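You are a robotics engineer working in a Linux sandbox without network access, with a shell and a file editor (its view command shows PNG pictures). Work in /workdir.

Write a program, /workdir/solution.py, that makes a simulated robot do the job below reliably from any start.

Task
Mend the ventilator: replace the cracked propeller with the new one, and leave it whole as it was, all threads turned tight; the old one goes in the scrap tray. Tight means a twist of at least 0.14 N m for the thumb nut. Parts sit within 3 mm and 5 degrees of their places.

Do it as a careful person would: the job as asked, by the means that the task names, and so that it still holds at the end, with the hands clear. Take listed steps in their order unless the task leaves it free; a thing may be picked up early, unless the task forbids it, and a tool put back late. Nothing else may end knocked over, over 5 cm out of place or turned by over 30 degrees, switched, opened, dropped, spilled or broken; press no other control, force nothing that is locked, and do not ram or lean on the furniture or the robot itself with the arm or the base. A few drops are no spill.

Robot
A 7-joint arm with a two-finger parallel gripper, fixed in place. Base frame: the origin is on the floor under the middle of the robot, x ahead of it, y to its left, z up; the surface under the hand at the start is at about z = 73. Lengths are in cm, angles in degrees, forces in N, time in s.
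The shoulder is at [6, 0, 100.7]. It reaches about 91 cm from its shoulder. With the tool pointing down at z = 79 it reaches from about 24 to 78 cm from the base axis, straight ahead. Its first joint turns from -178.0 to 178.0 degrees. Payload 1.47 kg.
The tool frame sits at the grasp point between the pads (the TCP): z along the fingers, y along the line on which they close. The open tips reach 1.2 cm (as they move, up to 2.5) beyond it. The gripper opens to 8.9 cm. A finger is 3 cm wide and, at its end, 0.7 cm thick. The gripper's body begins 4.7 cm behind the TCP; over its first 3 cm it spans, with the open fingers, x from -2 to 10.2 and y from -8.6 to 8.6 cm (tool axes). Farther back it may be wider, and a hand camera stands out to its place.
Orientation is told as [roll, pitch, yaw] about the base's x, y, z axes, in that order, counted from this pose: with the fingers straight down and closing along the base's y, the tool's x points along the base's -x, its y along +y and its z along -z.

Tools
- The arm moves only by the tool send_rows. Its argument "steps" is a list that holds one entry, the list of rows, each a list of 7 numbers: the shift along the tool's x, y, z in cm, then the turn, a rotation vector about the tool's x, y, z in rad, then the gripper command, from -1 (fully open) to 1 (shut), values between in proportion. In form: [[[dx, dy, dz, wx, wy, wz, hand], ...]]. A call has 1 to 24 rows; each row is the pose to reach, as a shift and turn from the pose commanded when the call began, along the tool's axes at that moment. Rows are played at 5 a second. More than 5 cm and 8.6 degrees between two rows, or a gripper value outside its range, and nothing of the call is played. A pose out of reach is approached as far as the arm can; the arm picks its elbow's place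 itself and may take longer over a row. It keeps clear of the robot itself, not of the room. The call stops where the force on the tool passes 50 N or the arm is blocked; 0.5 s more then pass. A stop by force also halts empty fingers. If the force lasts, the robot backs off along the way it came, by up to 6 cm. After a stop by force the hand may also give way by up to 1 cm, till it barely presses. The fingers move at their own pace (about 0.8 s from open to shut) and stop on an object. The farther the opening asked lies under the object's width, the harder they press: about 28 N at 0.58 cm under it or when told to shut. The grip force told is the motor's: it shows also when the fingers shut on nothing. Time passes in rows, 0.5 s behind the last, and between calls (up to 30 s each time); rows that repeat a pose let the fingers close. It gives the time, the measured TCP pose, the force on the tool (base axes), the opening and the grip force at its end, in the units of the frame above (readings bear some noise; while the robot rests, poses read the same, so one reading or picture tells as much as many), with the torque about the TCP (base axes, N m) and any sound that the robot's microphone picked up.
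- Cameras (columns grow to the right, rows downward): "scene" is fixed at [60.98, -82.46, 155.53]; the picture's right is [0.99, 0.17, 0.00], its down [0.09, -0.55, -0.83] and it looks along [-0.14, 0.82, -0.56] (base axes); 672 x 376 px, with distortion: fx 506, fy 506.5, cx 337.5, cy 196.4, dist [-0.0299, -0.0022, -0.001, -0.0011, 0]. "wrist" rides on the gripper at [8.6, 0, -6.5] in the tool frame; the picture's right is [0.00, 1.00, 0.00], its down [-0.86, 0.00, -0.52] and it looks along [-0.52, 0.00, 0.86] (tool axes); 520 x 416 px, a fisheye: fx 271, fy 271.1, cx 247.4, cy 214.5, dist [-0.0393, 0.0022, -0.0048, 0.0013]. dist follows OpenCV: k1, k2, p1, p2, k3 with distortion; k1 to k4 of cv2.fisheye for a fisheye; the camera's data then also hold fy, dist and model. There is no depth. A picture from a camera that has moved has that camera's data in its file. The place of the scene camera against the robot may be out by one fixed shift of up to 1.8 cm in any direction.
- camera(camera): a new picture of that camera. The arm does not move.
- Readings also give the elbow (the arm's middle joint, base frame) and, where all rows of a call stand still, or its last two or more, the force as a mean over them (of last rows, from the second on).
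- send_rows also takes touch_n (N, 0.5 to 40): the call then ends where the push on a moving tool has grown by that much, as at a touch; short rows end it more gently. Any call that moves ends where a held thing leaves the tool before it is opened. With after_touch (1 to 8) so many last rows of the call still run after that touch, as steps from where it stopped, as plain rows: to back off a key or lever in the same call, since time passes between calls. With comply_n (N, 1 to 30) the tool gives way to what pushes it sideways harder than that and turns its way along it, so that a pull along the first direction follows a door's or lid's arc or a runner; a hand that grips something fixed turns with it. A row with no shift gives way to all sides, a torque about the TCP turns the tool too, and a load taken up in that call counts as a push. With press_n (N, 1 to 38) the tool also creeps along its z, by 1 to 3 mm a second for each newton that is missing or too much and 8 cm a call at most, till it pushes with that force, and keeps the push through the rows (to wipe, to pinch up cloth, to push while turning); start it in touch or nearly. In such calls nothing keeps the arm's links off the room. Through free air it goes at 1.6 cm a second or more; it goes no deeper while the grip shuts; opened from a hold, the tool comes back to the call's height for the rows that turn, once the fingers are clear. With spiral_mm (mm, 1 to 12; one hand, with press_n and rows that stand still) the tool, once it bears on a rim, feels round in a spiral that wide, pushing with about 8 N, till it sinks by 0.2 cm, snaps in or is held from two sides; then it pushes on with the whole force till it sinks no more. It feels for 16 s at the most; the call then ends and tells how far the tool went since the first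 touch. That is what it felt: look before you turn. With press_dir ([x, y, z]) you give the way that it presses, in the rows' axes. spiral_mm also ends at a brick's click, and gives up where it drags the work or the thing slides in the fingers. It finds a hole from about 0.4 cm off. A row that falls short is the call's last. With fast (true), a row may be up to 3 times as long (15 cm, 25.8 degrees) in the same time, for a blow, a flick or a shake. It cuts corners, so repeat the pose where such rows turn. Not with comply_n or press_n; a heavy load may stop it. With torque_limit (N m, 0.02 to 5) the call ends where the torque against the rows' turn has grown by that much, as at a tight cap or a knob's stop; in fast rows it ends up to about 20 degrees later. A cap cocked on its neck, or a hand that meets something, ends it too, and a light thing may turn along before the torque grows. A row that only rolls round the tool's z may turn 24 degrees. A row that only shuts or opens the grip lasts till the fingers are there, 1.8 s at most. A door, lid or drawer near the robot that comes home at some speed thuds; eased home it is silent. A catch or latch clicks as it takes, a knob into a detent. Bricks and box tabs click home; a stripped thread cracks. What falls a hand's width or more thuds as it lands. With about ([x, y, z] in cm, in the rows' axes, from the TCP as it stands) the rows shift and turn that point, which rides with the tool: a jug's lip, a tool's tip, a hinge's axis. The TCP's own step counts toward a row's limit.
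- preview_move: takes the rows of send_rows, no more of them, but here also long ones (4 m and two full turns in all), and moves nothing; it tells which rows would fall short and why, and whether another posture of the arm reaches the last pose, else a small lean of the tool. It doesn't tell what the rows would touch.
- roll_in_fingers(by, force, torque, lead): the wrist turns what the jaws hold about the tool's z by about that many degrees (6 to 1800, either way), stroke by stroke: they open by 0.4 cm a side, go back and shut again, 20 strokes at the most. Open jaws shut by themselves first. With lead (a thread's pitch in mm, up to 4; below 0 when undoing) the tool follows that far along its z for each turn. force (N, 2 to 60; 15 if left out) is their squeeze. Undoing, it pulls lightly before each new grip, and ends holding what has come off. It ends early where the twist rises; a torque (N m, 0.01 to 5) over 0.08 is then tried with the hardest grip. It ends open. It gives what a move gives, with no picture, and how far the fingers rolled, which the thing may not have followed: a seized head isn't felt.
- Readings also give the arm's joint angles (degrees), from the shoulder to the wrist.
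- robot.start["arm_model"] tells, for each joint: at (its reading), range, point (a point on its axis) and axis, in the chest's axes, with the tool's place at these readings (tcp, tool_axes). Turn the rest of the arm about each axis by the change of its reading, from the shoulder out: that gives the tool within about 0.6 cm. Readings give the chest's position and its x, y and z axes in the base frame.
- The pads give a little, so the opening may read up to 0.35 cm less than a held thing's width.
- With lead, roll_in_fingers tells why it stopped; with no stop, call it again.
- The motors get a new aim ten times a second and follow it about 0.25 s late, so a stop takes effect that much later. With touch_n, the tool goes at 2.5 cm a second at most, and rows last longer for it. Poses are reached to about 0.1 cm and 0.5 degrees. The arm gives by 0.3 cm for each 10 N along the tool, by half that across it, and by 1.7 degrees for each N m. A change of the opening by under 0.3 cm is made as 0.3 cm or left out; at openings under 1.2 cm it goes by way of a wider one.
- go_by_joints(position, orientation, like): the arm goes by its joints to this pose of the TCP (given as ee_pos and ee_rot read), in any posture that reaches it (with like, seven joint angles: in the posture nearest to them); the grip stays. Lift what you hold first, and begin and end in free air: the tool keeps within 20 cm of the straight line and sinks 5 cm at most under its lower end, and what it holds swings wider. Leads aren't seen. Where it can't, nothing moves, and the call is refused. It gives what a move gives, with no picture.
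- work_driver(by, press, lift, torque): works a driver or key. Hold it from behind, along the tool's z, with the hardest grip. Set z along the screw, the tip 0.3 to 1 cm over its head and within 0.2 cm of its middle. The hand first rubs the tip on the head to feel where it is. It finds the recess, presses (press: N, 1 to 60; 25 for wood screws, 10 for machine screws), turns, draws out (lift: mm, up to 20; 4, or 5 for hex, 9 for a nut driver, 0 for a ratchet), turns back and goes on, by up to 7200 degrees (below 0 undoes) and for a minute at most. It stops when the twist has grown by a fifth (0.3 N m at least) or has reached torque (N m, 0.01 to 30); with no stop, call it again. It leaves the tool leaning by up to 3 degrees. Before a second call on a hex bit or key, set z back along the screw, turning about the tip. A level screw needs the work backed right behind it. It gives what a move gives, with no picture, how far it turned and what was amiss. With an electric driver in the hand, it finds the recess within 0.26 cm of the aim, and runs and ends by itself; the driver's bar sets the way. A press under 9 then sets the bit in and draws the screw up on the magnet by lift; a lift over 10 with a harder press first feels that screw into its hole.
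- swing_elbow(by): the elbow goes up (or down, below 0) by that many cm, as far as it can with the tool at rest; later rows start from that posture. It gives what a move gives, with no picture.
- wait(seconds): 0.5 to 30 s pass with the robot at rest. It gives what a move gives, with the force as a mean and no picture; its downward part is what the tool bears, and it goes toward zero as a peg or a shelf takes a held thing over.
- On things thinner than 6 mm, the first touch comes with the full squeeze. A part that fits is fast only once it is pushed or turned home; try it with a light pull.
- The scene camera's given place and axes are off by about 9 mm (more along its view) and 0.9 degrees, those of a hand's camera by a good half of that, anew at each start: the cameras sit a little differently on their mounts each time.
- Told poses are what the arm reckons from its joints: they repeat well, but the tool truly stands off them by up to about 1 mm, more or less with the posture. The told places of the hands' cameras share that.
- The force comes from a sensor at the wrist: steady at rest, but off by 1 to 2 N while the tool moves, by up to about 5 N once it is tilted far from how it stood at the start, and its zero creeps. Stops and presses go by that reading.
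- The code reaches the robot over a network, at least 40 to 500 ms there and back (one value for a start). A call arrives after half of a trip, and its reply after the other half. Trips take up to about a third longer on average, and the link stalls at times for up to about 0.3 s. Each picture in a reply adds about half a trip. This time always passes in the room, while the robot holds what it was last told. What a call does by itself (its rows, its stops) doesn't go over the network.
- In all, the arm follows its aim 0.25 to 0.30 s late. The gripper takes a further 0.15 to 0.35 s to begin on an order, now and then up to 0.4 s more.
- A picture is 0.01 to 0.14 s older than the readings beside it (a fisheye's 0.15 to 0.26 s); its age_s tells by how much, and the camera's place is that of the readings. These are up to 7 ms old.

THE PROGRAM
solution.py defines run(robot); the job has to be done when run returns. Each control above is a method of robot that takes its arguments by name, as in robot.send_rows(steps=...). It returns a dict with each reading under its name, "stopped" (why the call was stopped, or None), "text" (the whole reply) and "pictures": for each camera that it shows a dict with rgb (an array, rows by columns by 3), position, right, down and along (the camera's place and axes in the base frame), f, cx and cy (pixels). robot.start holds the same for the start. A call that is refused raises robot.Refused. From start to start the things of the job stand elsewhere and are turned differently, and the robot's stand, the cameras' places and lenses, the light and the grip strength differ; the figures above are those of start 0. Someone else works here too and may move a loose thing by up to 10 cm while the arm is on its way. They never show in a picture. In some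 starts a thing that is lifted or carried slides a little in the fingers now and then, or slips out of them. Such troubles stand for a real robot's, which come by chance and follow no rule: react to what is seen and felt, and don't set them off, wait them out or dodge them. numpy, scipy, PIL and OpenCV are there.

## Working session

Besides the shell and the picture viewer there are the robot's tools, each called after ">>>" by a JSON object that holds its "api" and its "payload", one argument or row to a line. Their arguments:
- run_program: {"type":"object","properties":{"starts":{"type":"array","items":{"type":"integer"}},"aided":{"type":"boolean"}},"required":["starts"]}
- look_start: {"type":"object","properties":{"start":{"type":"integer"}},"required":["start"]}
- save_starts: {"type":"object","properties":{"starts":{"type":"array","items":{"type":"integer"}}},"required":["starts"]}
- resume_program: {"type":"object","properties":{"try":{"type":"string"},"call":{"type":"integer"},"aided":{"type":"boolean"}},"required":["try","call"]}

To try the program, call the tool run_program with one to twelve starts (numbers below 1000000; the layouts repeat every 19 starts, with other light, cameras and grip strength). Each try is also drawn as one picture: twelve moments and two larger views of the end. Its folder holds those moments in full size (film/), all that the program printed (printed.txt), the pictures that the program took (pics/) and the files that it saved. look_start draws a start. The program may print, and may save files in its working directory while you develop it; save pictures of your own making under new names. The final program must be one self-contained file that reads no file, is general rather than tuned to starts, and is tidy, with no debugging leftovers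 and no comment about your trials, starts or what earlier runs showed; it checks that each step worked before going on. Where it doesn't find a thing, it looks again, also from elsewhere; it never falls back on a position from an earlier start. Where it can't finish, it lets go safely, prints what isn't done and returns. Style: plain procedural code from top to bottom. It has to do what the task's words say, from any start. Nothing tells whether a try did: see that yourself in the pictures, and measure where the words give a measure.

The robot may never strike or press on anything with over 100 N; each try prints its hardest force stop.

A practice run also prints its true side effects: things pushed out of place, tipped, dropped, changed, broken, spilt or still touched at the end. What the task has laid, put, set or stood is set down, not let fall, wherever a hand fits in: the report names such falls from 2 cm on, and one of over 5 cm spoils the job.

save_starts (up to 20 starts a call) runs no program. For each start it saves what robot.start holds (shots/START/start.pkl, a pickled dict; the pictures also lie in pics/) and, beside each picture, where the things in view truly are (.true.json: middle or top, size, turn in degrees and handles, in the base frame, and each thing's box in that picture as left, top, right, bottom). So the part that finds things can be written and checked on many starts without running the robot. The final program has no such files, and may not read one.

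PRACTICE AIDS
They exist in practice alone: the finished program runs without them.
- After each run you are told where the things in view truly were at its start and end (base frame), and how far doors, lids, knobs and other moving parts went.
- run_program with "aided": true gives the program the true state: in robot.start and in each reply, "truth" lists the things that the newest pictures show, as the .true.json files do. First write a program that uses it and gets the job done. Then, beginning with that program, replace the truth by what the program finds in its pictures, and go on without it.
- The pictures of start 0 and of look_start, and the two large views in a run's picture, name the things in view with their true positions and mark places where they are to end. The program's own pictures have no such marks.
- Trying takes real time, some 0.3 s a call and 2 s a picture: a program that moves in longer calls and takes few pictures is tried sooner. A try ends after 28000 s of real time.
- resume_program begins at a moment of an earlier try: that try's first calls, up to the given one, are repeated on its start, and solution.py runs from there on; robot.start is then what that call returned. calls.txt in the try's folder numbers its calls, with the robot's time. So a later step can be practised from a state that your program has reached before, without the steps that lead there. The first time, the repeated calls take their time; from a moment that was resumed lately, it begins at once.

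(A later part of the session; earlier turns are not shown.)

```bash
cd /workdir; ls; wc -l src/*; cat src/1_head.py src/3_motion.py
```

```text
dev
old
pics
runs
shots
solution.py
src
start0
  113 src/1_head.py
  339 src/2_vision.py
  104 src/3_motion.py
  505 src/4_job.py
 1061 total
"""Mend the ventilator: guard off, thumb nut off, cracked propeller into the scrap tray,
new propeller on, thumb nut on and tight, guard snapped back on.

Lengths are in cm and angles in degrees. A part's place is the middle of its top.
"""
import cv2
import numpy as np
from scipy.optimize import least_squares, minimize
from scipy.spatial.transform import Rotation

TABLE = 73.0
TRAVEL = TABLE + 21.0       # height of the TCP at which a held part clears the ventilator
RIM = TABLE + 13.3          # top of the housing
SHAFT_TIP = TABLE + 13.25
HOUSING_RADIUS = 10.8       # with its pivots
TRAY_FLOOR = TABLE + 0.4
TRAY_SIDE = 18.8
PITCH = 0.125               # of the nut's thread
THREAD_TURNS = 6
TIGHT = 0.22                # N m
TIPPING = 65                # the lean at which a held nut falls onto its next face when let go

# Outlines are arcs about an upright axis: radius, depth under the top, and first and last
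# angle counted from the side that faces the camera.
HOUSING = [(8.38, 0.25, 0, 360), (8.41, 5.0, 60, 300)]
GUARD = [(8.33, 3.55, 0, 360), (9.27, 3.42, 0, 360), (2.1, 0.08, 0, 360)]
NUT = [(1.46, 0.56, 70, 290)]
NUT_HELD = [(1.35, 0.29, 110, 250), (1.31, 2.26, -55, 55)]
HUB = [(2.12, 0.06, 0, 360), (0.42, 0.05, 0, 360)]
HUB_HELD = [(2.1, 0.0, 0, 360), (0.42, 0.0, 0, 360), (2.07, 3.22, -30, 30)]

# The nut's shape and the mouth of its hole as circles: radius, and height over its middle.
NUT_BODY = [(0.0, 0.97), (0.9, 0.8), (1.43, 0.55), (1.39, -1.05)]
NUT_HOLE = [(0.37, -1.05)]

# The hand's widest points in the tool's axes.
HAND = [(11, 0, 0), (10, 3, 0), (10, -3, 0)] + [(x, y, 0) for x in (-4, 2) for y in np.linspace(-8.6, 8.6, 9)]
FINGERS = [(x, y, 0) for x in (-1.5, 1.5) for y in (-4, 4)]

# width: between the pads; grip: how far the TCP stands over the top; seat: top when fitted.
PROPELLER = dict(width=4.1, opening=5.6, height=3.2, radius=7.7, grip=1.1, seat=TABLE + 12.0,
                 outline=HUB, held_outline=HUB_HELD)
PARTS = {
    "guard": dict(width=4.32, opening=6.5, height=4.42, radius=9.3, grip=0.8, seat=TABLE + 16.72,
                  outline=GUARD, held_outline=GUARD),
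    "nut": dict(width=2.96, opening=4.8, height=2.1, radius=1.5, grip=0.85, seat=TABLE + 14.1,
                outline=NUT, held_outline=NUT_HELD),
    "cracked propeller": PROPELLER,
    "new propeller": PROPELLER,
}

UP = np.array([0.0, 0.0, 1.0])
POINTING_DOWN = np.diag([-1.0, 1.0, -1.0])

arm = {}        # the robot, its last reading and what it holds
eye = {}        # the hand camera's mounting error and white balance
where = {}      # the last seen place of each thing
heading = {}    # how each part is turned about the vertical
tumbled = {}    # how far a part on the table is tipped from upright
table_map = {}  # the bare part of the table


class Trouble(Exception):
    """The job cannot go on."""


class Slipped(Exception):
    """The held part has left the fingers."""


# ---------------------------------------------------------------- geometry

def unit(angle):
    return np.array([np.cos(np.radians(angle)), np.sin(np.radians(angle))])


def distance(a, b):
    """Level distance."""
    return np.linalg.norm(np.asarray(a)[..., :2] - np.asarray(b)[..., :2], axis=-1)


def at(place, z):
    return np.array([place[0], place[1], z], float)


def wrapped(angle, period=360):
    return (angle + period / 2) % period - period / 2


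def bearing(place):
    x, y = np.asarray(place)[:2] - arm["shoulder"][:2]
    return np.degrees(np.arctan2(y, x))


def polar(angle, radius, z):
    return at(arm["shoulder"][:2] + radius * unit(angle), z)


def reach(z):
    """How far from the shoulder's axis the TCP gets at this height, pointing down."""
    return 7.0 + np.sqrt(64.3 ** 2 - (z + 24.7 - arm["shoulder"][2]) ** 2)


def towards(place, z, short=0.0):
    """The point over a place, or as near to it as the arm reaches."""
    return polar(bearing(place), min(distance(place, arm["shoulder"]), reach(z) - 0.3) - short, z)


def attitude(yaw, lean=0.0):
    """The tool's axes; a lean swings the fingers about their closing line, to the camera's side."""
    return Rotation.from_euler("ZY", [yaw, lean], degrees=True).as_matrix() @ POINTING_DOWN


# ---------------------------------------------------------------- motion

def note(reply):
    """Take in a reading. The last joint tells which full turn the yaw is in."""
    arm["reply"] = reply
    arm["p"] = np.array(reply["ee_pos"], float)
    arm["R"] = Rotation.from_euler("xyz", reply["ee_rot"], degrees=True).as_matrix() @ POINTING_DOWN
    expected = bearing(arm["p"]) - 180 - reply["joint angles"][6]
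    arm["yaw"] = expected + wrapped(np.degrees(np.arctan2(-arm["R"][0, 1], arm["R"][1, 1])) - expected)
    arm["lean"] = np.degrees(np.arcsin(arm["R"][2, 0]))
    if arm["holds"] and not gripping(arm["holds"]):
        raise Slipped
    return reply


def gripping(name):
    return abs(arm["reply"]["finger_gap"] - PARTS[name]["width"]) < 0.45


def send(rows, **options):
    steps = [[[*map(float, row), arm["hand"]] for row in rows]]
    return note(arm["robot"].send_rows(steps=steps, **options))


def stay(rows, **options):
    return send([np.zeros(6)] * rows, **options)


def set_fingers(gap):
    arm.update(hand=float(np.clip(1 - 2 * gap / 8.9, -1, 1)), holds=None)
    stay(1)


def squeeze(name):
    set_fingers(PARTS[name]["width"] - 0.85)


def move(point, yaw=None, lean=0.0, step=4.0, within=0.4, touch=None):
    """Go straight to a pose. With touch, end at a push of so many newtons and tell whether there was one."""
    yaw = arm["yaw"] if yaw is None else yaw
    options = {"touch_n": touch} if touch else {}
    arrivals = 0
    for _ in range(8):
        share = min(1, 160 / max(abs(yaw - arm["yaw"]), 1), 22 * step / max(np.linalg.norm(point - arm["p"]), 1e-6))
        shift = share * (point - arm["p"]) @ arm["R"]
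        turn = Rotation.from_matrix(arm["R"].T @ attitude(arm["yaw"] + share * (yaw - arm["yaw"]), lean)).as_rotvec()
        count = max(1, int(np.ceil(max(np.linalg.norm(shift) / step, np.degrees(np.linalg.norm(turn)) / 8.2))))
        rows = [np.append(shift, turn) * min(k / count, 1) for k in range(1, count + 2)]
        stopped = send(rows, **options)["stopped"]
        if stopped and touch:
            return True
        if stopped:
            raise Trouble("the arm was stopped: " + stopped)
        arrivals += share == 1
        askew = np.degrees(Rotation.from_matrix(arm["R"].T @ attitude(yaw, lean)).magnitude())
        if arrivals == 3 or arrivals and np.linalg.norm(point - arm["p"]) < within and askew < 0.5 + 3 * within:
            break
    if np.linalg.norm(point - arm["p"]) > 2:
        raise Trouble("the arm does not get where it has to")
    return False


def rise(lean=0.0):
    """Up to the travel height: straight up as far as the arm reaches, then drawing in."""
    if arm["p"][2] < TRAVEL - 0.6:
        if distance(arm["p"], towards(arm["p"], TRAVEL)) > 1:
            move(arm["p"] + 3 * UP if arm["lean"] > 5 else towards(arm["p"], arm["p"][2] + 3), lean=arm["lean"], step=1.5)
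        move(towards(arm["p"], TRAVEL), lean=lean, step=2.5)


def travel(place, yaw, lean=0.0, z=TRAVEL):
    rise(lean)
    move(towards(place, z), yaw, lean, step=3.0 if arm["holds"] else 4.5)


def look():
    """A picture from the hand, once the arm has settled."""
    note(arm["robot"].wait(seconds=0.5))
    picture = arm["robot"].camera(camera="wrist")["pictures"]["wrist"]
    if "white" not in eye:
        eye["white"] = white_of(picture)
    return view_of(picture, eye["mount"], eye["white"])


def clear_yaw(name, place, wanted=0, period=5, liked=-60):
    """A yaw that differs from the wanted one by whole periods, that the wrist allows and that keeps the hand
    off the housing and the fingers off the other parts. The liked one is counted from the place's bearing."""
    yaws = wanted + period * np.arange(-720 // period, 720 // period)
    yaws = yaws[np.abs(yaws - bearing(place) + 180) <= 162]

    def clearance(yaw):
        hand, fingers = place + HAND @ attitude(yaw).T, place + FINGERS @ attitude(yaw).T
        gaps = [distance(fingers, where[other]).min() - PARTS[other]["radius"] for other in PARTS if other != name]
        return min(distance(hand, where["housing"]).min() - HOUSING_RADIUS, 2, *gaps)

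    if on_ventilator(place):
        return min(yaws, key=lambda yaw: abs(yaw - bearing(place) + 90))
    return max(yaws, key=lambda yaw: 100 * clearance(yaw) - abs(yaw - bearing(place) - liked))


def on_ventilator(place):
    return distance(place, where["housing"]) < HOUSING_RADIUS
```

```bash
cd /workdir; cat src/4_job.py
```

```text
# ---------------------------------------------------------------- finding things

def survey():
    """Find the ventilator, the new propeller and the tray from high up; gives the pictures taken."""
    scene = arm["robot"].start["pictures"]["scene"]
    scene = view_of(scene, np.zeros(6), white_of(scene))
    ahead = polar(bearing(arm["p"]), 20, TABLE + PROPELLER["height"])
    blades, tray = find_blue_blades(scene, ahead, 80, least=0.6), find_tray(scene, ahead, 70, slack=6)
    hints = [bearing(place) for place in (blades and blades[0], tray) if place is not None]
    visited, views = [], []
    for angle in [hint + np.clip(np.mean(hints) - hint, -10, 10) for hint in hints] + [20, 55, -15, 85]:
        if any(abs(angle - other) < 15 for other in visited):
            continue
        point = polar(angle, 44, TABLE + 39)
        if not visited:
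            unfold(point, angle - 20)
        move(point, angle - 20)
        visited.append(angle)
        views.append(look())
        blades = find_blue_blades(views[-1], at(point, TABLE + PROPELLER["height"]), 48)
        sights = {"new propeller": blades and blades[0], "tray": find_tray(views[-1], point, 45, slack=2),
                  "guard": find_round(views[-1], GUARD, at(point, PARTS["guard"]["seat"]), 40, 0.55, 0.25)}
        where.update({name: place for name, place in sights.items() if place is not None and name not in where})
        if len(where) == len(sights):
            where["housing"] = at(where["guard"], RIM)
            for name in ("nut", "cracked propeller"):
                where[name] = at(where["guard"], PARTS[name]["seat"])
            return [view["picture"] for view in views]
    raise Trouble("the ventilator, the new propeller and the tray were not all found")


def unfold(point, yaw):
    """Bring the elbow up over the line to the work, where the arm is free to turn either way."""
    move(at(arm["p"], max(arm["p"][2], point[2] - 2)), within=3)
    try:
        note(arm["robot"].go_by_joints(position=point.tolist(), orientation=[0, 0, float(yaw)],
                                       like=[float(bearing(point)), -5, 0, 95, 0, 90, -160]))
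    except arm["robot"].Refused:
        pass


def calibrate():
    """Find how the hand camera sits on its mount, from the new propeller's bore seen from all
    sides; gives the pictures taken."""
    name = "new propeller"
    stations = [(-20, 0, 0), (-20, -10, 0), (-110, -10, 0), (-200, -10, 0), (-290, -10, 0), (-290, 0, 0),
                (-290, 0, 13), (-200, 0, 10), (-110, 0, 13), (-20, 0, 13)]
    for _ in range(3):
        travel(where[name], bearing(where[name]) - 20)
        locate(name)
        sights = []
        for turn, height, short in stations:
            shy = max(0, distance(where[name], arm["shoulder"]) - reach(TRAVEL))
            height = height if distance(where[name], where["housing"]) > 22 else height / 4
            move(towards(where[name], TRAVEL + height, max(short - shy / 2, 0)), bearing(where[name]) + turn)
            view = look()
            blades = find_blue_blades(view, where[name], 4)
            bore = find_bore(view, blades[0] if blades else where[name])
            if bore is not None:
                sights.append((view["picture"], project(view, bore)))
        if len(sights) >= len(stations) - 2:
            mount, miss = solve_mount(sights, where[name])
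            if miss < 1.5:
                eye["mount"] = mount
                return [picture for picture, _ in sights]
    raise Trouble("the hand camera could not be calibrated")


def search(what, finder):
    """Look for a thing round its last place, then from other sides and from higher up, and end over it."""
    present = np.clip(arm["yaw"] - bearing(where[what]), -340, -20)
    for turn, height in ((present, 0), (-20, 0), (-200, 0), (-20, 10), (-110, 10), (-200, 16), (-20, 18)):
        yaw = bearing(where[what]) + turn
        if height or turn != present or np.linalg.norm(towards(where[what], TRAVEL) - arm["p"]) > 2:
            travel(where[what], yaw, z=TRAVEL + height)
        for _ in range(3):
            place = finder(look(), 12 + height)
            if place is None:
                break
            where[what] = place
            if np.linalg.norm(towards(place, TRAVEL) - arm["p"]) < 2:
                return place
            travel(place, yaw)
    raise Trouble(f"the {what} is not to be found")


def locate_housing():
    """The axis of the open housing, seen with an empty hand."""
    place = search("housing", lambda view, half: find_round(view, HOUSING, where["housing"], half, 0.42))
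    for name in PARTS:
        if where[name][2] > TABLE + 8:
            where[name] = at(place, where[name][2])
    return place


def locate_tray():
    return search("tray", lambda view, half: find_tray(view, where["tray"], half))


def locate(name):
    """The part's place, on the ventilator or on the table."""
    part = PARTS[name]

    def finder(view, half):
        guesses = [(at(where[name], TABLE + part["height"]), half)]
        if on_ventilator(where[name]):
            guesses.insert(0, (at(where["housing"], part["seat"]), half if name == "guard" else 1.5))
        for guess, radius in guesses:
            place = FINDERS[name](view, guess, radius)
            if place is not None and (guess[2] > TABLE + 8 or not on_ventilator(place)):
                return place
        return None

    return search(name, finder)


def free_spot(name, avoid, lean):
    """The place on the bare table, near the robot and in easy reach, that has the most room for a part
    and for the hand, which lies back towards the robot when it leans."""
    cells, radius = table_map["cells"], PARTS[name]["radius"]
    span, back = distance(cells, arm["shoulder"]), np.sin(np.radians(lean))
    hand = cells + (arm["shoulder"][:2] - cells) * (10 * back / (span + 1))[..., None]
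    margins = [table_map["room"] - max(radius, 4), distance(cells, where["tray"]) - radius - 12,
               reach(TRAVEL) + 0.5 - span, span - 32 - 22 * back]
    for places, room in ((cells, max(radius, 4)), (hand, 9 * back)):
        margins.append(distance(places, where["housing"]) - 21)
        margins += [distance(places, where[other]) - PARTS[other]["radius"] - room - 1 for other in PARTS if other != name]
    margins += [distance(cells, place) - 8 for place in avoid]
    margin = np.minimum.reduce(margins)
    if margin.max() < -1.5:
        raise Trouble(f"there is no room to put the {name} down")
    return cells[peak(np.minimum(margin, 2.5) - 0.02 * span)]


# ---------------------------------------------------------------- taking and putting down

def approach(name):
    """Bring the open fingers round a part, looking again on the way down in case it is moved.
    A part beyond the upright hand's reach is approached with a lean."""
    part = PARTS[name]
    set_fingers(part["opening"])
    for _ in range(6):
        travel(where[name], grip_yaw(name))
        if name != "guard" and on_ventilator(where[name]):
            locate_housing()
        place = locate(name)
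        if name != "guard" and on_ventilator(place):
            place = where[name] = at(where["housing"], place[2])
        z = place[2] + part["grip"]
        beyond = 0 if on_ventilator(place) else distance(place, arm["shoulder"]) - reach(z + 3)
        yaw, lean = (bearing(place) - 180, np.clip(6 + 2 * beyond, 10, 28)) if beyond > 0 else (grip_yaw(name), 0)
        z += 0.7 * np.sin(np.radians(lean)) * (name != "nut")
        travel(place, yaw)
        for height in (7, 2.8, 0):
            if height == 7 and on_ventilator(place):
                continue
            point = at(place, z + height) if lean or height < 7 else towards(place, z + height)
            touched = move(point, yaw, lean, step=0.5, within=0.1 if height == 2.8 else 0.4, touch=8 if height else 3)
            if touched and arm["p"][2] > z + 0.35:
                break
            seen = place if on_ventilator(place) else FINDERS[name](look(), place, 11 if height else 2)
            if seen is None or distance(seen, place) > 0.9:
                where[name] = place if seen is None else seen
                break
            if height == 7:
                place = where[name] = seen
        else:
            return
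        move(arm["p"] + 2 * UP, lean=lean, step=1)
    raise Trouble(f"the fingers do not get round the {name}")


def grip_yaw(name):
    """A lying nut is taken with its cap towards the camera, a propeller with a gap between two blades."""
    if tumbled.get(name) == 90:
        return clear_yaw(name, where[name], heading[name], 180, wrapped(heading[name] - bearing(where[name])) - 180)
    if "propeller" in name and name in heading:
        return clear_yaw(name, where[name], heading[name] + 45, 90)
    return clear_yaw(name, where[name])


def take(name):
    """Take a part off the table or the ventilator and lift it to the travel height. It is to be stood down
    at the lean that it was taken with, but a tumbled nut at one that tips it a quarter turn on."""
    approach(name)
    fitted, lean = on_ventilator(where[name]), arm["lean"] * (arm["lean"] > 5)
    if fitted and name == "nut":
        unscrew()
    squeeze(name)
    tipping = TIPPING if tumbled.pop(name, 0) else 0
    arm.update(holds=name, held_heading=heading.get(name, 0) - arm["yaw"], held_lean=lean or tipping)
    note(arm["reply"])
    if fitted and name == "guard":
        pull_guard_off()
    height = 5 if fitted and "propeller" in name else 1.5
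    for _ in range(3):
        top = at(arm["p"], where[name][2] + PARTS[name]["grip"] + height)
        if not move(top, lean=lean, step=0.5, touch=6):
            rise(lean)
            return
        stay(4, comply_n=1.5)
    raise Trouble(f"the {name} does not come free")


def pull_guard_off():
    """Pull a little harder at a time till the guard pops off, but do not carry the ventilator with it."""
    start, rest = arm["p"].copy(), arm["reply"]["contact_force"][2]
    for _ in range(20):
        pull = rest - send([[0, 0, -0.15, 0, 0, 0]])["contact_force"][2]
        if arm["p"][2] > start[2] + 0.5:
            if pull < 6:
                return
            break
    move(start - 0.3 * UP, step=0.2, touch=12)
    raise Trouble("the guard does not come off")


def roll(degrees, torque, height):
    """Turn the nut in the fingers from a level pose on the shaft; gives why it stopped and how far it went."""
    move(at(where["housing"], PARTS["nut"]["seat"] + PARTS["nut"]["grip"] + height), step=0.3, within=0.1)
    lead = 10 * PITCH * np.sign(degrees)
    reply = note(arm["robot"].roll_in_fingers(by=degrees, force=25, lead=float(lead), torque=torque))
    arm["hand"] = 1.0 if gripping("nut") else 1 - 2 * reply["finger_gap"] / 8.9
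    return reply["stopped"] or "", abs(reply.get("fingers rolled", 0)) / 360


def unscrew():
    turns = 0.0
    for _ in range(7):
        stopped, turned = roll(-720, 0.45, PITCH * min(turns, THREAD_TURNS))
        turns += turned
        if "come off" in stopped or turns > THREAD_TURNS + 2:
            return


def set_down(spot, floor):
    """Lower the held part till it stands on the floor, and let go. Tells whether it got there."""
    name, lean = arm["holds"], arm["held_lean"]
    part = PARTS[name]
    yaw = bearing(spot) - 180 if lean else clear_yaw(name, at(spot, floor))
    z = floor + part["height"] + part["grip"]
    travel(spot, yaw, min(lean, arm["lean"]))
    move(at(spot, z + 4.5), yaw, lean, step=0.7 if lean else 3)
    for _ in range(3):
        if not move(at(spot, z + 1.2), yaw, lean, step=0.5, touch=2.5):
            break
    for _ in range(3):
        move(at(spot, z - 1.2), yaw, lean, step=0.2, touch=2.5)
        if arm["p"][2] < z + 0.5:
            break
    if arm["p"][2] > z + 1.0:
        rise(lean)
        return False
    where[name], heading[name] = at(spot, floor + part["height"]), arm["yaw"] + arm["held_heading"]
    let_go(name)
    return True


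def let_go(name):
    set_fingers(PARTS[name]["opening"])
    move(arm["p"] + 2.5 * UP, lean=arm["lean"], step=1)
    rise()


def park():
    """Stand the held part on a free spot of the table."""
    tried = []
    for _ in range(4):
        tried.append(free_spot(arm["holds"], tried, arm["held_lean"]))
        if set_down(tried[-1], TABLE):
            return True
    raise Trouble(f"the {arm['holds']} could not be put down")


def handle(name, put):
    """Take a part and put it where it belongs. Begins anew if it slips or had to be stood down on the way."""
    for _ in range(8):
        try:
            take(name)
            if (put is park or not arm["held_lean"]) and put():
                return
            if arm["holds"]:
                park()
                locate_housing()
        except Slipped:
            where[name] = at(arm["p"], where[name][2] if distance(arm["p"], where[name]) < 3 else TABLE)
            print(f"The {name} is not in the fingers; looking for it.")
            let_go(name)
    raise Trouble(f"the {name} could not be put in its place")


# ---------------------------------------------------------------- the steps of the job

def scrap():
    """Lay the held propeller in the tray and see that it lies there."""
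    name = arm["holds"]
    travel(where["tray"], clear_yaw(name, where["tray"]))
    tray = find_tray(look(), where["tray"], 12)
    return set_down(where["tray"] if tray is None else tray, TRAY_FLOOR) and distance(locate_tray(), locate(name)) < 2


def line_up(yaw):
    """Hold the part upright just over the ventilator, on its axis. Gives the hand's yaw and lean and the
    way from the part's foot to the TCP, or None if the part sits too badly in the fingers."""
    name = arm["holds"]
    part = PARTS[name]
    travel(where["housing"], yaw)
    top, tilt = held_pose(look(), name)
    for _ in range(4):
        if abs(tilt) > 7 or abs(top[0]) > 0.8:
            return None
        lean = -tilt * (abs(tilt) > 1.5)
        offset = part["height"] * UP - attitude(yaw, lean) @ top
        move(at(where["housing"], RIM + 1.0) + offset, yaw, lean, step=1.5, within=0.08)
        before, (top, tilt) = top, held_pose(look(), name)
        if np.linalg.norm(top - before) < 0.15:
            return yaw, lean, offset
    return None


def foot_height(pose):
    return arm["p"][2] - pose[2][2]


def lower_on(pose, foot):
    """Lower the lined-up part till it touches, but with its foot no lower than this."""
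    yaw, lean, offset = pose
    move(at(where["housing"], foot) + offset, yaw, lean, step=0.25, touch=2.5)


def lift_off(pose):
    move(at(arm["p"], RIM + 1.0 + pose[2][2]), lean=pose[1], step=0.5)


def ease_off():
    for _ in range(3):
        if np.linalg.norm(stay(8, press_n=1, comply_n=2)["contact_force"]) < 3:
            break


def slide_on_shaft(yaw, seat):
    """Put the held part over the shaft, feeling for its hole if need be. Tells whether its foot reached the seat."""
    for _ in range(3):
        pose = line_up(yaw)
        if pose is None:
            return False
        lower_on(pose, seat - 0.6)
        for attempt in range(6):
            if foot_height(pose) < seat - 0.45:
                break
            if attempt == 1 and foot_height(pose) > SHAFT_TIP - 0.3:
                stay(5, press_n=7, spiral_mm=4)
            stay(8, press_n=5, comply_n=2)
            if abs(foot_height(pose) - seat) < 0.33:
                ease_off()
                return True
        lift_off(pose)
    return False


def fit_propeller():
    name = "new propeller"
    yaw = clear_yaw(name, where["housing"], heading["fitted blades"] - arm["held_heading"], 90)
    if not slide_on_shaft(yaw, PROPELLER["seat"] - PROPELLER["height"]):
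        return False
    where[name] = at(where["housing"], PROPELLER["seat"])
    let_go(name)
    return distance(locate_housing(), locate(name)) < 0.5


def fit_nut():
    part = PARTS["nut"]
    if not slide_on_shaft(bearing(where["housing"]) - 30, part["seat"] - part["height"] + PITCH * THREAD_TURNS):
        return False
    where["nut"] = at(where["housing"], part["seat"])
    set_fingers(4.4)
    tight = screw_on()
    let_go("nut")
    return distance(locate_housing(), locate("nut")) < 0.6 and tight


def screw_on():
    """Run the nut down its thread and draw it tight. Tells whether it is both down and tight."""
    turns = 0.0
    for _ in range(7):
        stopped, turned = roll(720, 0.25, PITCH * max(THREAD_TURNS - turns, 0))
        turns += turned
        if "twist" in stopped:
            break
    if not THREAD_TURNS - 1 < turns < THREAD_TURNS + 6:
        return False
    yaw = bearing(arm["p"]) + np.clip(arm["yaw"] - bearing(arm["p"]), -300, -40)
    move(at(where["housing"], PARTS["nut"]["seat"] + PARTS["nut"]["grip"]), yaw, step=0.3, within=0.1)
    rest = arm["reply"]["ft_torque"][2]
    squeeze("nut")
    for _ in range(30):
        if send([[0, 0, 0, 0, 0, np.radians(0.5)]] * 2)["ft_torque"][2] - rest >= TIGHT:
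            return gripping("nut")
    return False


def fit_guard():
    part = PARTS["guard"]
    seat = part["seat"] - part["height"]
    as_before = bearing(where["housing"]) - 180 + wrapped(180 - arm["held_heading"] - bearing(where["housing"]))
    yaw = np.clip(as_before, bearing(where["housing"]) - 342, bearing(where["housing"]) - 18)
    for _ in range(3):
        pose = line_up(yaw)
        if pose is None:
            return False
        lower_on(pose, seat - 0.8)
        snapped = False
        for force in (8, 16, 24, 30, 34, 38, 38):
            if snapped or abs(foot_height(pose) - seat) > 0.7 and force > 8:
                break
            snapped = "snap" in stay(8, press_n=force, comply_n=3).get("heard", "")
        ease_off()
        if snapped or holds_fast():
            where["guard"] = at(where["housing"], part["seat"])
            let_go("guard")
            return distance(locate("guard"), where["housing"]) < 1
        lift_off(pose)
    return False


def holds_fast():
    """Try the gripped guard with a light pull."""
    rest, start = arm["reply"]["contact_force"][2], arm["p"][2]
    for _ in range(10):
        if rest - send([[0, 0, -0.08, 0, 0, 0]])["contact_force"][2] > 4:
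            ease_off()
            return True
        if arm["p"][2] > start + 0.3:
            break
    return False


def prepare():
    pictures = survey() + calibrate()
    locate("new propeller")
    map_table([view_of(picture, eye["mount"], eye["white"]) for picture in pictures])
    where["housing"] = at(locate("guard"), RIM)


def remove_guard():
    handle("guard", park)


def remove_nut():
    handle("nut", park)


def scrap_cracked_propeller():
    name = "cracked propeller"
    locate_tray()
    locate_housing()
    heading[name] = heading["fitted blades"] = tan_blades_heading(look(), where[name])
    handle(name, scrap)
    locate_housing()


def put_new_propeller_on():
    handle("new propeller", fit_propeller)


def put_nut_on():
    handle("nut", fit_nut)


def put_guard_on():
    handle("guard", fit_guard)


def withdraw():
    """Stand down whatever is still held and take the hand clear of everything."""
    try:
        if arm["holds"] and np.linalg.norm(arm["p"] - where[arm["holds"]]) < 2.5:
            let_go(arm["holds"])
        if arm["holds"]:
            park()
        rise()
        move(polar(bearing(arm["p"]), 42, TABLE + 36), bearing(arm["p"]) - 90)
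    except (Trouble, Slipped, arm["robot"].Refused) as reason:
        print("The hand could not be taken clear:", reason)


def run(robot):
    for state in (arm, eye, where, heading, tumbled, table_map):
        state.clear()
    arm.update(robot=robot, hand=-1.0, holds=None,
               shoulder=np.add(robot.start["chest position"], robot.start["arm_model"]["point"][1]))
    eye["mount"] = np.zeros(6)
    note(robot.start)
    steps = [("find the parts", prepare), ("take the guard off", remove_guard), ("take the nut off", remove_nut),
             ("scrap the cracked propeller", scrap_cracked_propeller), ("fit the new propeller", put_new_propeller_on),
             ("screw the nut on tight", put_nut_on), ("snap the guard on", put_guard_on)]
    for number, (_, step) in enumerate(steps):
        try:
            step()
        except (Trouble, robot.Refused) as reason:
            print(f"Stopped: {reason}. Not done:", ", ".join(title for title, _ in steps[number:]))
            break
    else:
        print("The ventilator is mended.")
    withdraw()
```

```bash
cd /workdir; cat src/2_vision.py
```

```text
# ---------------------------------------------------------------- pictures

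def camera_of(picture, mount):
    """A picture's lens and pose, corrected by a shift and a turn of the camera on its mount."""
    axes = np.array([picture["right"], picture["down"], picture["along"]], float)
    view = {key: picture[key] for key in ("f", "fy", "cx", "cy", "dist", "model")}
    view["position"] = np.asarray(picture["position"]) + mount[:3] @ axes
    view["axes"] = Rotation.from_rotvec(mount[3:]).as_matrix() @ axes
    return view


def white_of(picture):
    """The colour of the picture's pale surfaces."""
    colours = picture["rgb"][::3, ::3].reshape(-1, 3).astype(np.float32)
    light = colours.sum(1)
    return np.median(colours[light >= np.percentile(light, 60)], 0) + 1


def view_of(picture, mount, white):
    """The camera with its image, in which pale surfaces are about 1, and the image's slopes."""
    view = camera_of(picture, mount)
    image = picture["rgb"].astype(np.float32) / (white * white_of(picture).mean() / white.mean())
    soft = cv2.GaussianBlur(np.sqrt(image + 0.01), (0, 0), 0.8)
    view.update(picture=picture, image=image,
                slopes=(cv2.Sobel(soft, -1, 1, 0) / 8, cv2.Sobel(soft, -1, 0, 1) / 8))
    return view


def project(view, points):
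    x, y, z = np.moveaxis((np.asarray(points, float) - view["position"]) @ view["axes"].T, -1, 0)
    k = view["dist"]
    if view["model"] == "fisheye":
        r = np.hypot(x, y) + 1e-12
        t = np.minimum(np.arctan2(r, z), 1.4)
        scale = t * np.polyval([k[3], k[2], k[1], k[0], 1], t * t) / r
    else:
        z = np.maximum(z, 1e-3)
        scale = np.polyval([k[4], k[1], k[0], 1], np.minimum((x * x + y * y) / (z * z), 2)) / z
    return np.stack([x * scale * view["f"] + view["cx"], y * scale * view["fy"] + view["cy"]], -1)


def sample(image, pixels):
    pixels = pixels.astype(np.float32)
    return cv2.remap(image, pixels[..., 0], pixels[..., 1], cv2.INTER_LINEAR)


def grid(centre, half, cell):
    steps = np.arange(-round(half / cell), round(half / cell) + 1) * cell
    return np.stack(np.meshgrid(centre[0] + steps, centre[1] + steps), -1)


def from_above(view, cells, z, image=None):
    """The image redrawn on a level grid at height z."""
    points = np.dstack([cells, np.full(cells.shape[:2], z)])
    return sample(view["image"] if image is None else image, project(view, points))


def band(outer, cell, inner=-1.0):
    """An averaging kernel: a disc, or a ring."""
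    radius = np.linalg.norm(grid([0, 0], outer + cell, cell), axis=2)
    kernel = ((radius <= outer) & (radius > inner)).astype(np.float32)
    return kernel / kernel.sum()


def filtered(image, kernel):
    return cv2.filter2D(image.astype(np.float32), -1, kernel, borderType=cv2.BORDER_CONSTANT)


def peak(score):
    return np.unravel_index(score.argmax(), score.shape)


def is_blue(image):
    return image[..., 2] - image[..., 0] > 0.12 * (image[..., 2] + image[..., 0]) + 0.02


def is_red(image):
    return (image[..., 0] - image[..., 1] > 0.25 * (image[..., 0] + image[..., 1]) + 0.03) & (image[..., 0] > 0.1)


def is_tan(image):
    return (image[..., 1] - image[..., 2] > 0.07 * (image[..., 1] + image[..., 2]) + 0.015) & ~is_red(image)


def mean_round(view, image, cells, z, radius):
    """For each cell, an image's mean on a level circle round it."""
    return np.mean([from_above(view, cells + radius * unit(angle), z, image) for angle in range(0, 360, 20)], 0)


def ring_scores(view, outline, guess, half, cell):
    """For a grid of places, how well edges follow the outline's circles there (up to 1)."""
    cells = grid(guess, half, cell)
    size, total = len(cells), 0.0
    for radius, depth, _, _ in outline:
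        pad = int(radius / cell) + 2
        top = from_above(view, grid(guess, (size // 2 + pad) * cell, cell), guess[2] - depth)
        top = cv2.GaussianBlur(np.log(top + 0.05), (0, 0), 0.8)
        gx, gy = cv2.Sobel(top, -1, 1, 0) / 8, cv2.Sobel(top, -1, 0, 1) / 8
        strength = (gx * gx + gy * gy).sum(2) + 0.03 ** 2
        straight, diagonal = (gx * gx - gy * gy).sum(2) / strength, 2 * (gx * gy).sum(2) / strength
        for angle in range(0, 360, 5):
            column, row = pad + np.round(radius * unit(angle) / cell).astype(int)
            window = np.s_[row:row + size, column:column + size]
            total = total + straight[window] * unit(2 * angle)[0] + diagonal[window] * unit(2 * angle)[1]
    return cells, total / (72 * len(outline)) * (distance(cells, guess) <= half)


def edge_support(view, outline, tops, axes):
    """For each pose of an outline, how strongly the image's edges run along it."""
    sight = view["position"] - tops
    near = sight - axes * (sight * axes).sum(1, keepdims=True)
    near /= np.linalg.norm(near, axis=1, keepdims=True)
    side, total = np.cross(axes, near), 0.0
    for radius, depth, first, last in outline:
        cos, sin = unit(np.linspace(first, last, 60))[..., None]
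        pixels = project(view, (tops - depth * axes)[:, None] + radius * (cos * near[:, None] + sin * side[:, None]))
        way = np.gradient(pixels, axis=1)
        way /= np.linalg.norm(way, axis=2, keepdims=True) + 1e-9
        gx, gy = (sample(slope, pixels) for slope in view["slopes"])
        across = np.linalg.norm(gx * way[..., 1:] - gy * way[..., :1], axis=2)
        along = np.linalg.norm(gx * way[..., :1] + gy * way[..., 1:], axis=2)
        total = total + (np.sqrt(across + 0.002) - np.sqrt(along + 0.002)).mean(1)
    return total / len(outline)


def climb(score, start):
    """The nearest maximum of a score."""
    simplex = start + np.vstack([np.zeros(len(start)), 0.08 * np.eye(len(start))])
    options = dict(initial_simplex=simplex, xatol=0.005, fatol=1e-4)
    return minimize(lambda q: -score(q), start, method="Nelder-Mead", options=options).x


def find_round(view, outline, guess, half, least, cell=0.15, allowed=None):
    """The place of an upright round thing whose top is at the guess's height, or None."""
    cells, score = ring_scores(view, outline, guess, half, cell)
    if allowed is not None:
        score *= allowed(cells)
    if score.max() < least:
        return None
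    fit = climb(lambda q: edge_support(view, outline, at(q, guess[2])[None], UP[None])[0], cells[peak(score)])
    return at(fit, guess[2])


def blade_wave(mask, cell):
    """For each cell, the four-fold pattern of a mask round it; its phase is the blades' heading."""
    ring = band(6.8, cell, 3.8)
    x, y = np.moveaxis(grid([0, 0], 6.8 + cell, cell), -1, 0)
    wave = ring * np.exp(4j * np.arctan2(y, x))
    return filtered(mask, wave.real) + 1j * filtered(mask, wave.imag)


def find_blue_blades(view, guess, half, least=0.9):
    """The rough place of the new propeller and its blades' heading, or None."""
    cell = 0.25
    cells = grid(guess, half + 10, cell)
    blue = is_blue(from_above(view, cells, guess[2] - 1.5))
    wave = blade_wave(blue, cell)
    filled = np.minimum(1.5 * filtered(blue, band(7.0, cell, 2.6)), 4 * np.abs(wave))
    score = (filled + np.abs(wave) - 3 * filtered(blue, band(10, cell, 8.5))) * (distance(cells, guess) <= half)
    if score.max() < least:
        return None
    return at(cells[peak(score)], guess[2]), np.degrees(np.angle(wave[peak(score)])) / 4


def tan_blades_heading(view, hub):
    cell = 0.25
    top = from_above(view, grid(hub, 8, cell), hub[2] - 1.5)
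    wave = blade_wave((top[..., 0] - top[..., 2]) / (top[..., 0] + top[..., 2] + 0.02), cell)
    return np.degrees(np.angle(wave[len(wave) // 2, len(wave) // 2])) / 4


def find_bore(view, guess):
    """The middle of the dark hole in a propeller's hub, or None."""
    cell = 0.05
    cells = grid(guess, 3.2, cell)
    light = from_above(view, cells, guess[2])[..., 1:].mean(2)
    around = cv2.erode(cv2.GaussianBlur(light, (0, 0), 2), (band(0.95, cell, 0.7) > 0).astype(np.uint8))
    score = (around - filtered(light, band(0.28, cell))) / (around + 0.05) * (distance(cells, guess) < 2)
    if score.max() < 0.3:
        return None
    middle = cells[peak(score)]
    for _ in range(3):
        cells = grid(middle, 0.7, 0.025)
        light = from_above(view, cells, guess[2])[..., 1:].mean(2)
        radius = distance(cells, middle)
        plane, rim = np.dstack([cells - middle, np.ones_like(radius)]), (radius > 0.55) & (radius < 0.7)
        shade = 1 - light / (plane @ np.linalg.lstsq(plane[rim], light[rim], rcond=None)[0])
        weight = np.clip((shade / np.percentile(shade[radius < 0.3], 20) - 0.3) / 0.4, 0, 1) * (radius < 0.62)
        if not weight.sum() > 0:
            return None
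        middle = (cells * weight[..., None]).sum((0, 1)) / weight.sum()
    return at(middle, guess[2])


def find_tray(view, guess, half, slack=1.0):
    """The middle of the red square tray, or None."""
    cells = grid(guess, half + 14, 0.2)
    red = is_red(from_above(view, cells, TABLE + 2.5)).astype(np.uint8)
    count, labels = cv2.connectedComponents(cv2.morphologyEx(red, cv2.MORPH_OPEN, np.ones((3, 3), np.uint8)))
    if count < 2:
        return None
    largest = 1 + np.bincount(labels.ravel())[1:].argmax()
    middle, sides, _ = cv2.minAreaRect(cells[labels == largest].astype(np.float32))
    return at(middle, TRAY_FLOOR) if np.abs(np.array(sides) - TRAY_SIDE).max() < slack else None


def dark_spot(view, guess, half):
    """The darkest nut-sized spot where the table was bare before, or else the guess."""
    cell = 0.2
    cells = grid(guess, half + 3, cell)
    light = from_above(view, cells, TABLE + 1.3).mean(2)
    around = cv2.erode(light, (band(2.7, cell, 2.3) > 0).astype(np.uint8))
    score = (around - filtered(light, band(1.2, cell))) / (around + 0.05)
    score *= (room_at(cells) > 0) & (distance(cells, guess) <= half)
    return at(cells[peak(score)], guess[2]) if score.max() > 0.2 else guess


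def match_nut(view, spot, tilt, way):
    """How well the nut, tipped by so much towards that way, fits the picture near a spot, and where."""
    cell, level = 0.05, TABLE + 1.3
    turn = Rotation.from_euler("ZY", [way, tilt], degrees=True)
    middle = at(spot, TABLE + (1.45 if tilt == 90 else 1.05))

    def silhouette(circles):
        points = [at(radius * unit(angle), height) for radius, height in circles for angle in range(0, 360, 15)]
        rays = middle + turn.apply(points) - view["position"]
        flat = view["position"] + rays * (level - view["position"][2]) / rays[:, 2:]
        return cv2.convexHull(np.round((flat - middle)[:, :2] / cell + 56).astype(np.int32))

    def edges(image):
        return cv2.GaussianBlur(image, (0, 0), 1.5) - cv2.GaussianBlur(image, (0, 0), 8)

    drawing = cv2.fillConvexPoly(np.zeros((113, 113), np.float32), silhouette(NUT_BODY), -1)
    if turn.apply(UP) @ (view["position"] - middle) < 0:
        cv2.fillConvexPoly(drawing, silhouette(NUT_HOLE), -2)
    light = np.log(from_above(view, grid(spot, 4, cell), level).mean(2) + 0.05)
    score = cv2.matchTemplate(edges(light), edges(drawing), cv2.TM_CCOEFF_NORMED)
    return score.max(), at(grid(spot, 1.2, cell)[peak(score)], spot[2])


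def find_nut(view, guess, half):
    """The black nut. On the table it may have tumbled and rolled; how it lies is told from high up."""
    def dark(cells):
        inside, outside = (mean_round(view, view["image"].mean(2), cells, guess[2] - 0.5, r) for r in (0.9, 2.1))
        return inside < 0.65 * outside

    if guess[2] > RIM:
        return find_round(view, NUT, guess, half + 1, 0.6, 0.1, dark)
    high = view["position"][2] > TRAVEL
    spot = dark_spot(view, guess, 1.6 * half)
    poses = [(0, 0), (180, 0)] + [(90, way) for way in range(0, 360, 10)] if high else [(tumbled["nut"], heading["nut"])]
    pose = max(poses, key=lambda pose: match_nut(view, spot, *pose)[0])
    score, place = match_nut(view, spot, *pose)
    if score < (0.66 if high else 0.38):
        return None
    tumbled["nut"], heading["nut"] = pose
    return place


def find_cracked_propeller(view, guess, half):
    """A hub amid tan blades."""
    def allowed(cells):
        return mean_round(view, is_tan(view["image"]).astype(np.float32), cells, guess[2] - 1.5, 5.0) > 0.35

    return find_round(view, HUB if guess[2] < TABLE + 5 else HUB[:1], guess, half, 0.45, 0.08, allowed)


def find_new_propeller(view, guess, half):
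    """A hub amid blue blades."""
    blades = find_blue_blades(view, guess, half, least=0.7)
    if blades is None:
        return None
    heading["new propeller"] = blades[1]
    return find_round(view, HUB if guess[2] < TABLE + 5 else HUB[:1], blades[0], 2.0, 0.4, 0.07)


def find_guard(view, guess, half):
    return find_round(view, GUARD, guess, half, 0.42)


FINDERS = {"guard": find_guard, "nut": find_nut, "cracked propeller": find_cracked_propeller,
           "new propeller": find_new_propeller}


def solve_mount(sights, bore):
    """The camera's mounting error that explains sights of one point, and the worst miss in pixels."""
    def misses(q):
        point = at(q[6:], bore[2])
        seen = [(project(camera_of(picture, q[:6]), point) - pixel) / 0.25 for picture, pixel in sights]
        return np.concatenate(seen + [q[:3] / 0.4, q[3:6] / 0.006])

    fit = least_squares(misses, np.append(np.zeros(6), bore[:2]), x_scale=[1, 1, 1, 0.02, 0.02, 0.02, 1, 1])
    return fit.x[:6], np.abs(fit.fun[:-6]).max() * 0.25


def held_pose(view, name):
    """How the part sits in the fingers: its top in the tool's axes, and its tilt about the closing line."""
    part = PARTS[name]
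    view = dict(view, position=(view["position"] - arm["p"]) @ arm["R"], axes=view["axes"] @ arm["R"])

    def score(poses):
        tilt = np.radians(10 * poses[:, 3])
        axes = -np.column_stack([np.sin(tilt), 0 * tilt, np.cos(tilt)])
        unusual = ((poses - [0, 0, part["grip"], 0]) ** 2).sum(1)
        return edge_support(view, part["held_outline"], poses[:, :3], axes) - 0.01 * unusual

    tilts = [0.0] if name == "nut" else np.linspace(-0.9, 0.9, 13)
    choices = np.meshgrid(np.linspace(-1, 1, 26), [-0.06, 0.06], part["grip"] + np.linspace(-0.8, 0.8, 21), tilts)
    poses = np.stack(choices, -1).reshape(-1, 4)
    free = 3 if name == "nut" else 4
    best = climb(lambda q: score(np.append(q, 0)[None, :4])[0], poses[score(poses).argmax(), :free])
    return best[:3], 10 * np.append(best, 0)[3]


def map_table(views):
    """Chart the plain, pale surface round and under the new propeller, with each cell's distance from its border."""
    cell = 0.4
    cells = grid(polar(bearing(where["housing"]), 40, TABLE), 64, cell)
    round_propeller = np.abs(distance(cells, where["new propeller"]) - 11) < 2
    votes = np.zeros(cells.shape[:2])
    for view in views:
        soft = cv2.GaussianBlur(view["image"], (0, 0), 1.2)
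        light = np.log(soft.mean(2) + 0.02)
        edge = np.hypot(cv2.Sobel(light, -1, 1, 0), cv2.Sobel(light, -1, 0, 1)) / 8
        plain = (edge < 0.025) & (np.ptp(soft, axis=2) < 0.2 * soft.max(2)) & (soft.mean(2) > 0.3)
        plain = from_above(view, cells, TABLE, cv2.erode(plain.astype(np.float32), np.ones((3, 3)))) > 0.5
        plain = cv2.morphologyEx(plain.astype(np.uint8), cv2.MORPH_OPEN, (band(1.5, cell) > 0).astype(np.uint8))
        labels = cv2.connectedComponents(plain, connectivity=4)[1]
        touching = labels[round_propeller & (plain > 0)]
        if touching.size:
            votes += labels == np.bincount(touching).argmax()
    bare = np.pad((votes >= 2) | (distance(cells, where["new propeller"]) < 9), 1).astype(np.uint8)
    table_map.update(cells=cells, cell=cell, room=cv2.distanceTransform(bare, cv2.DIST_L2, 5)[1:-1, 1:-1] * cell)


def room_at(cells):
    return sample(table_map["room"], (cells - table_map["cells"][0, 0]) / table_map["cell"])
```

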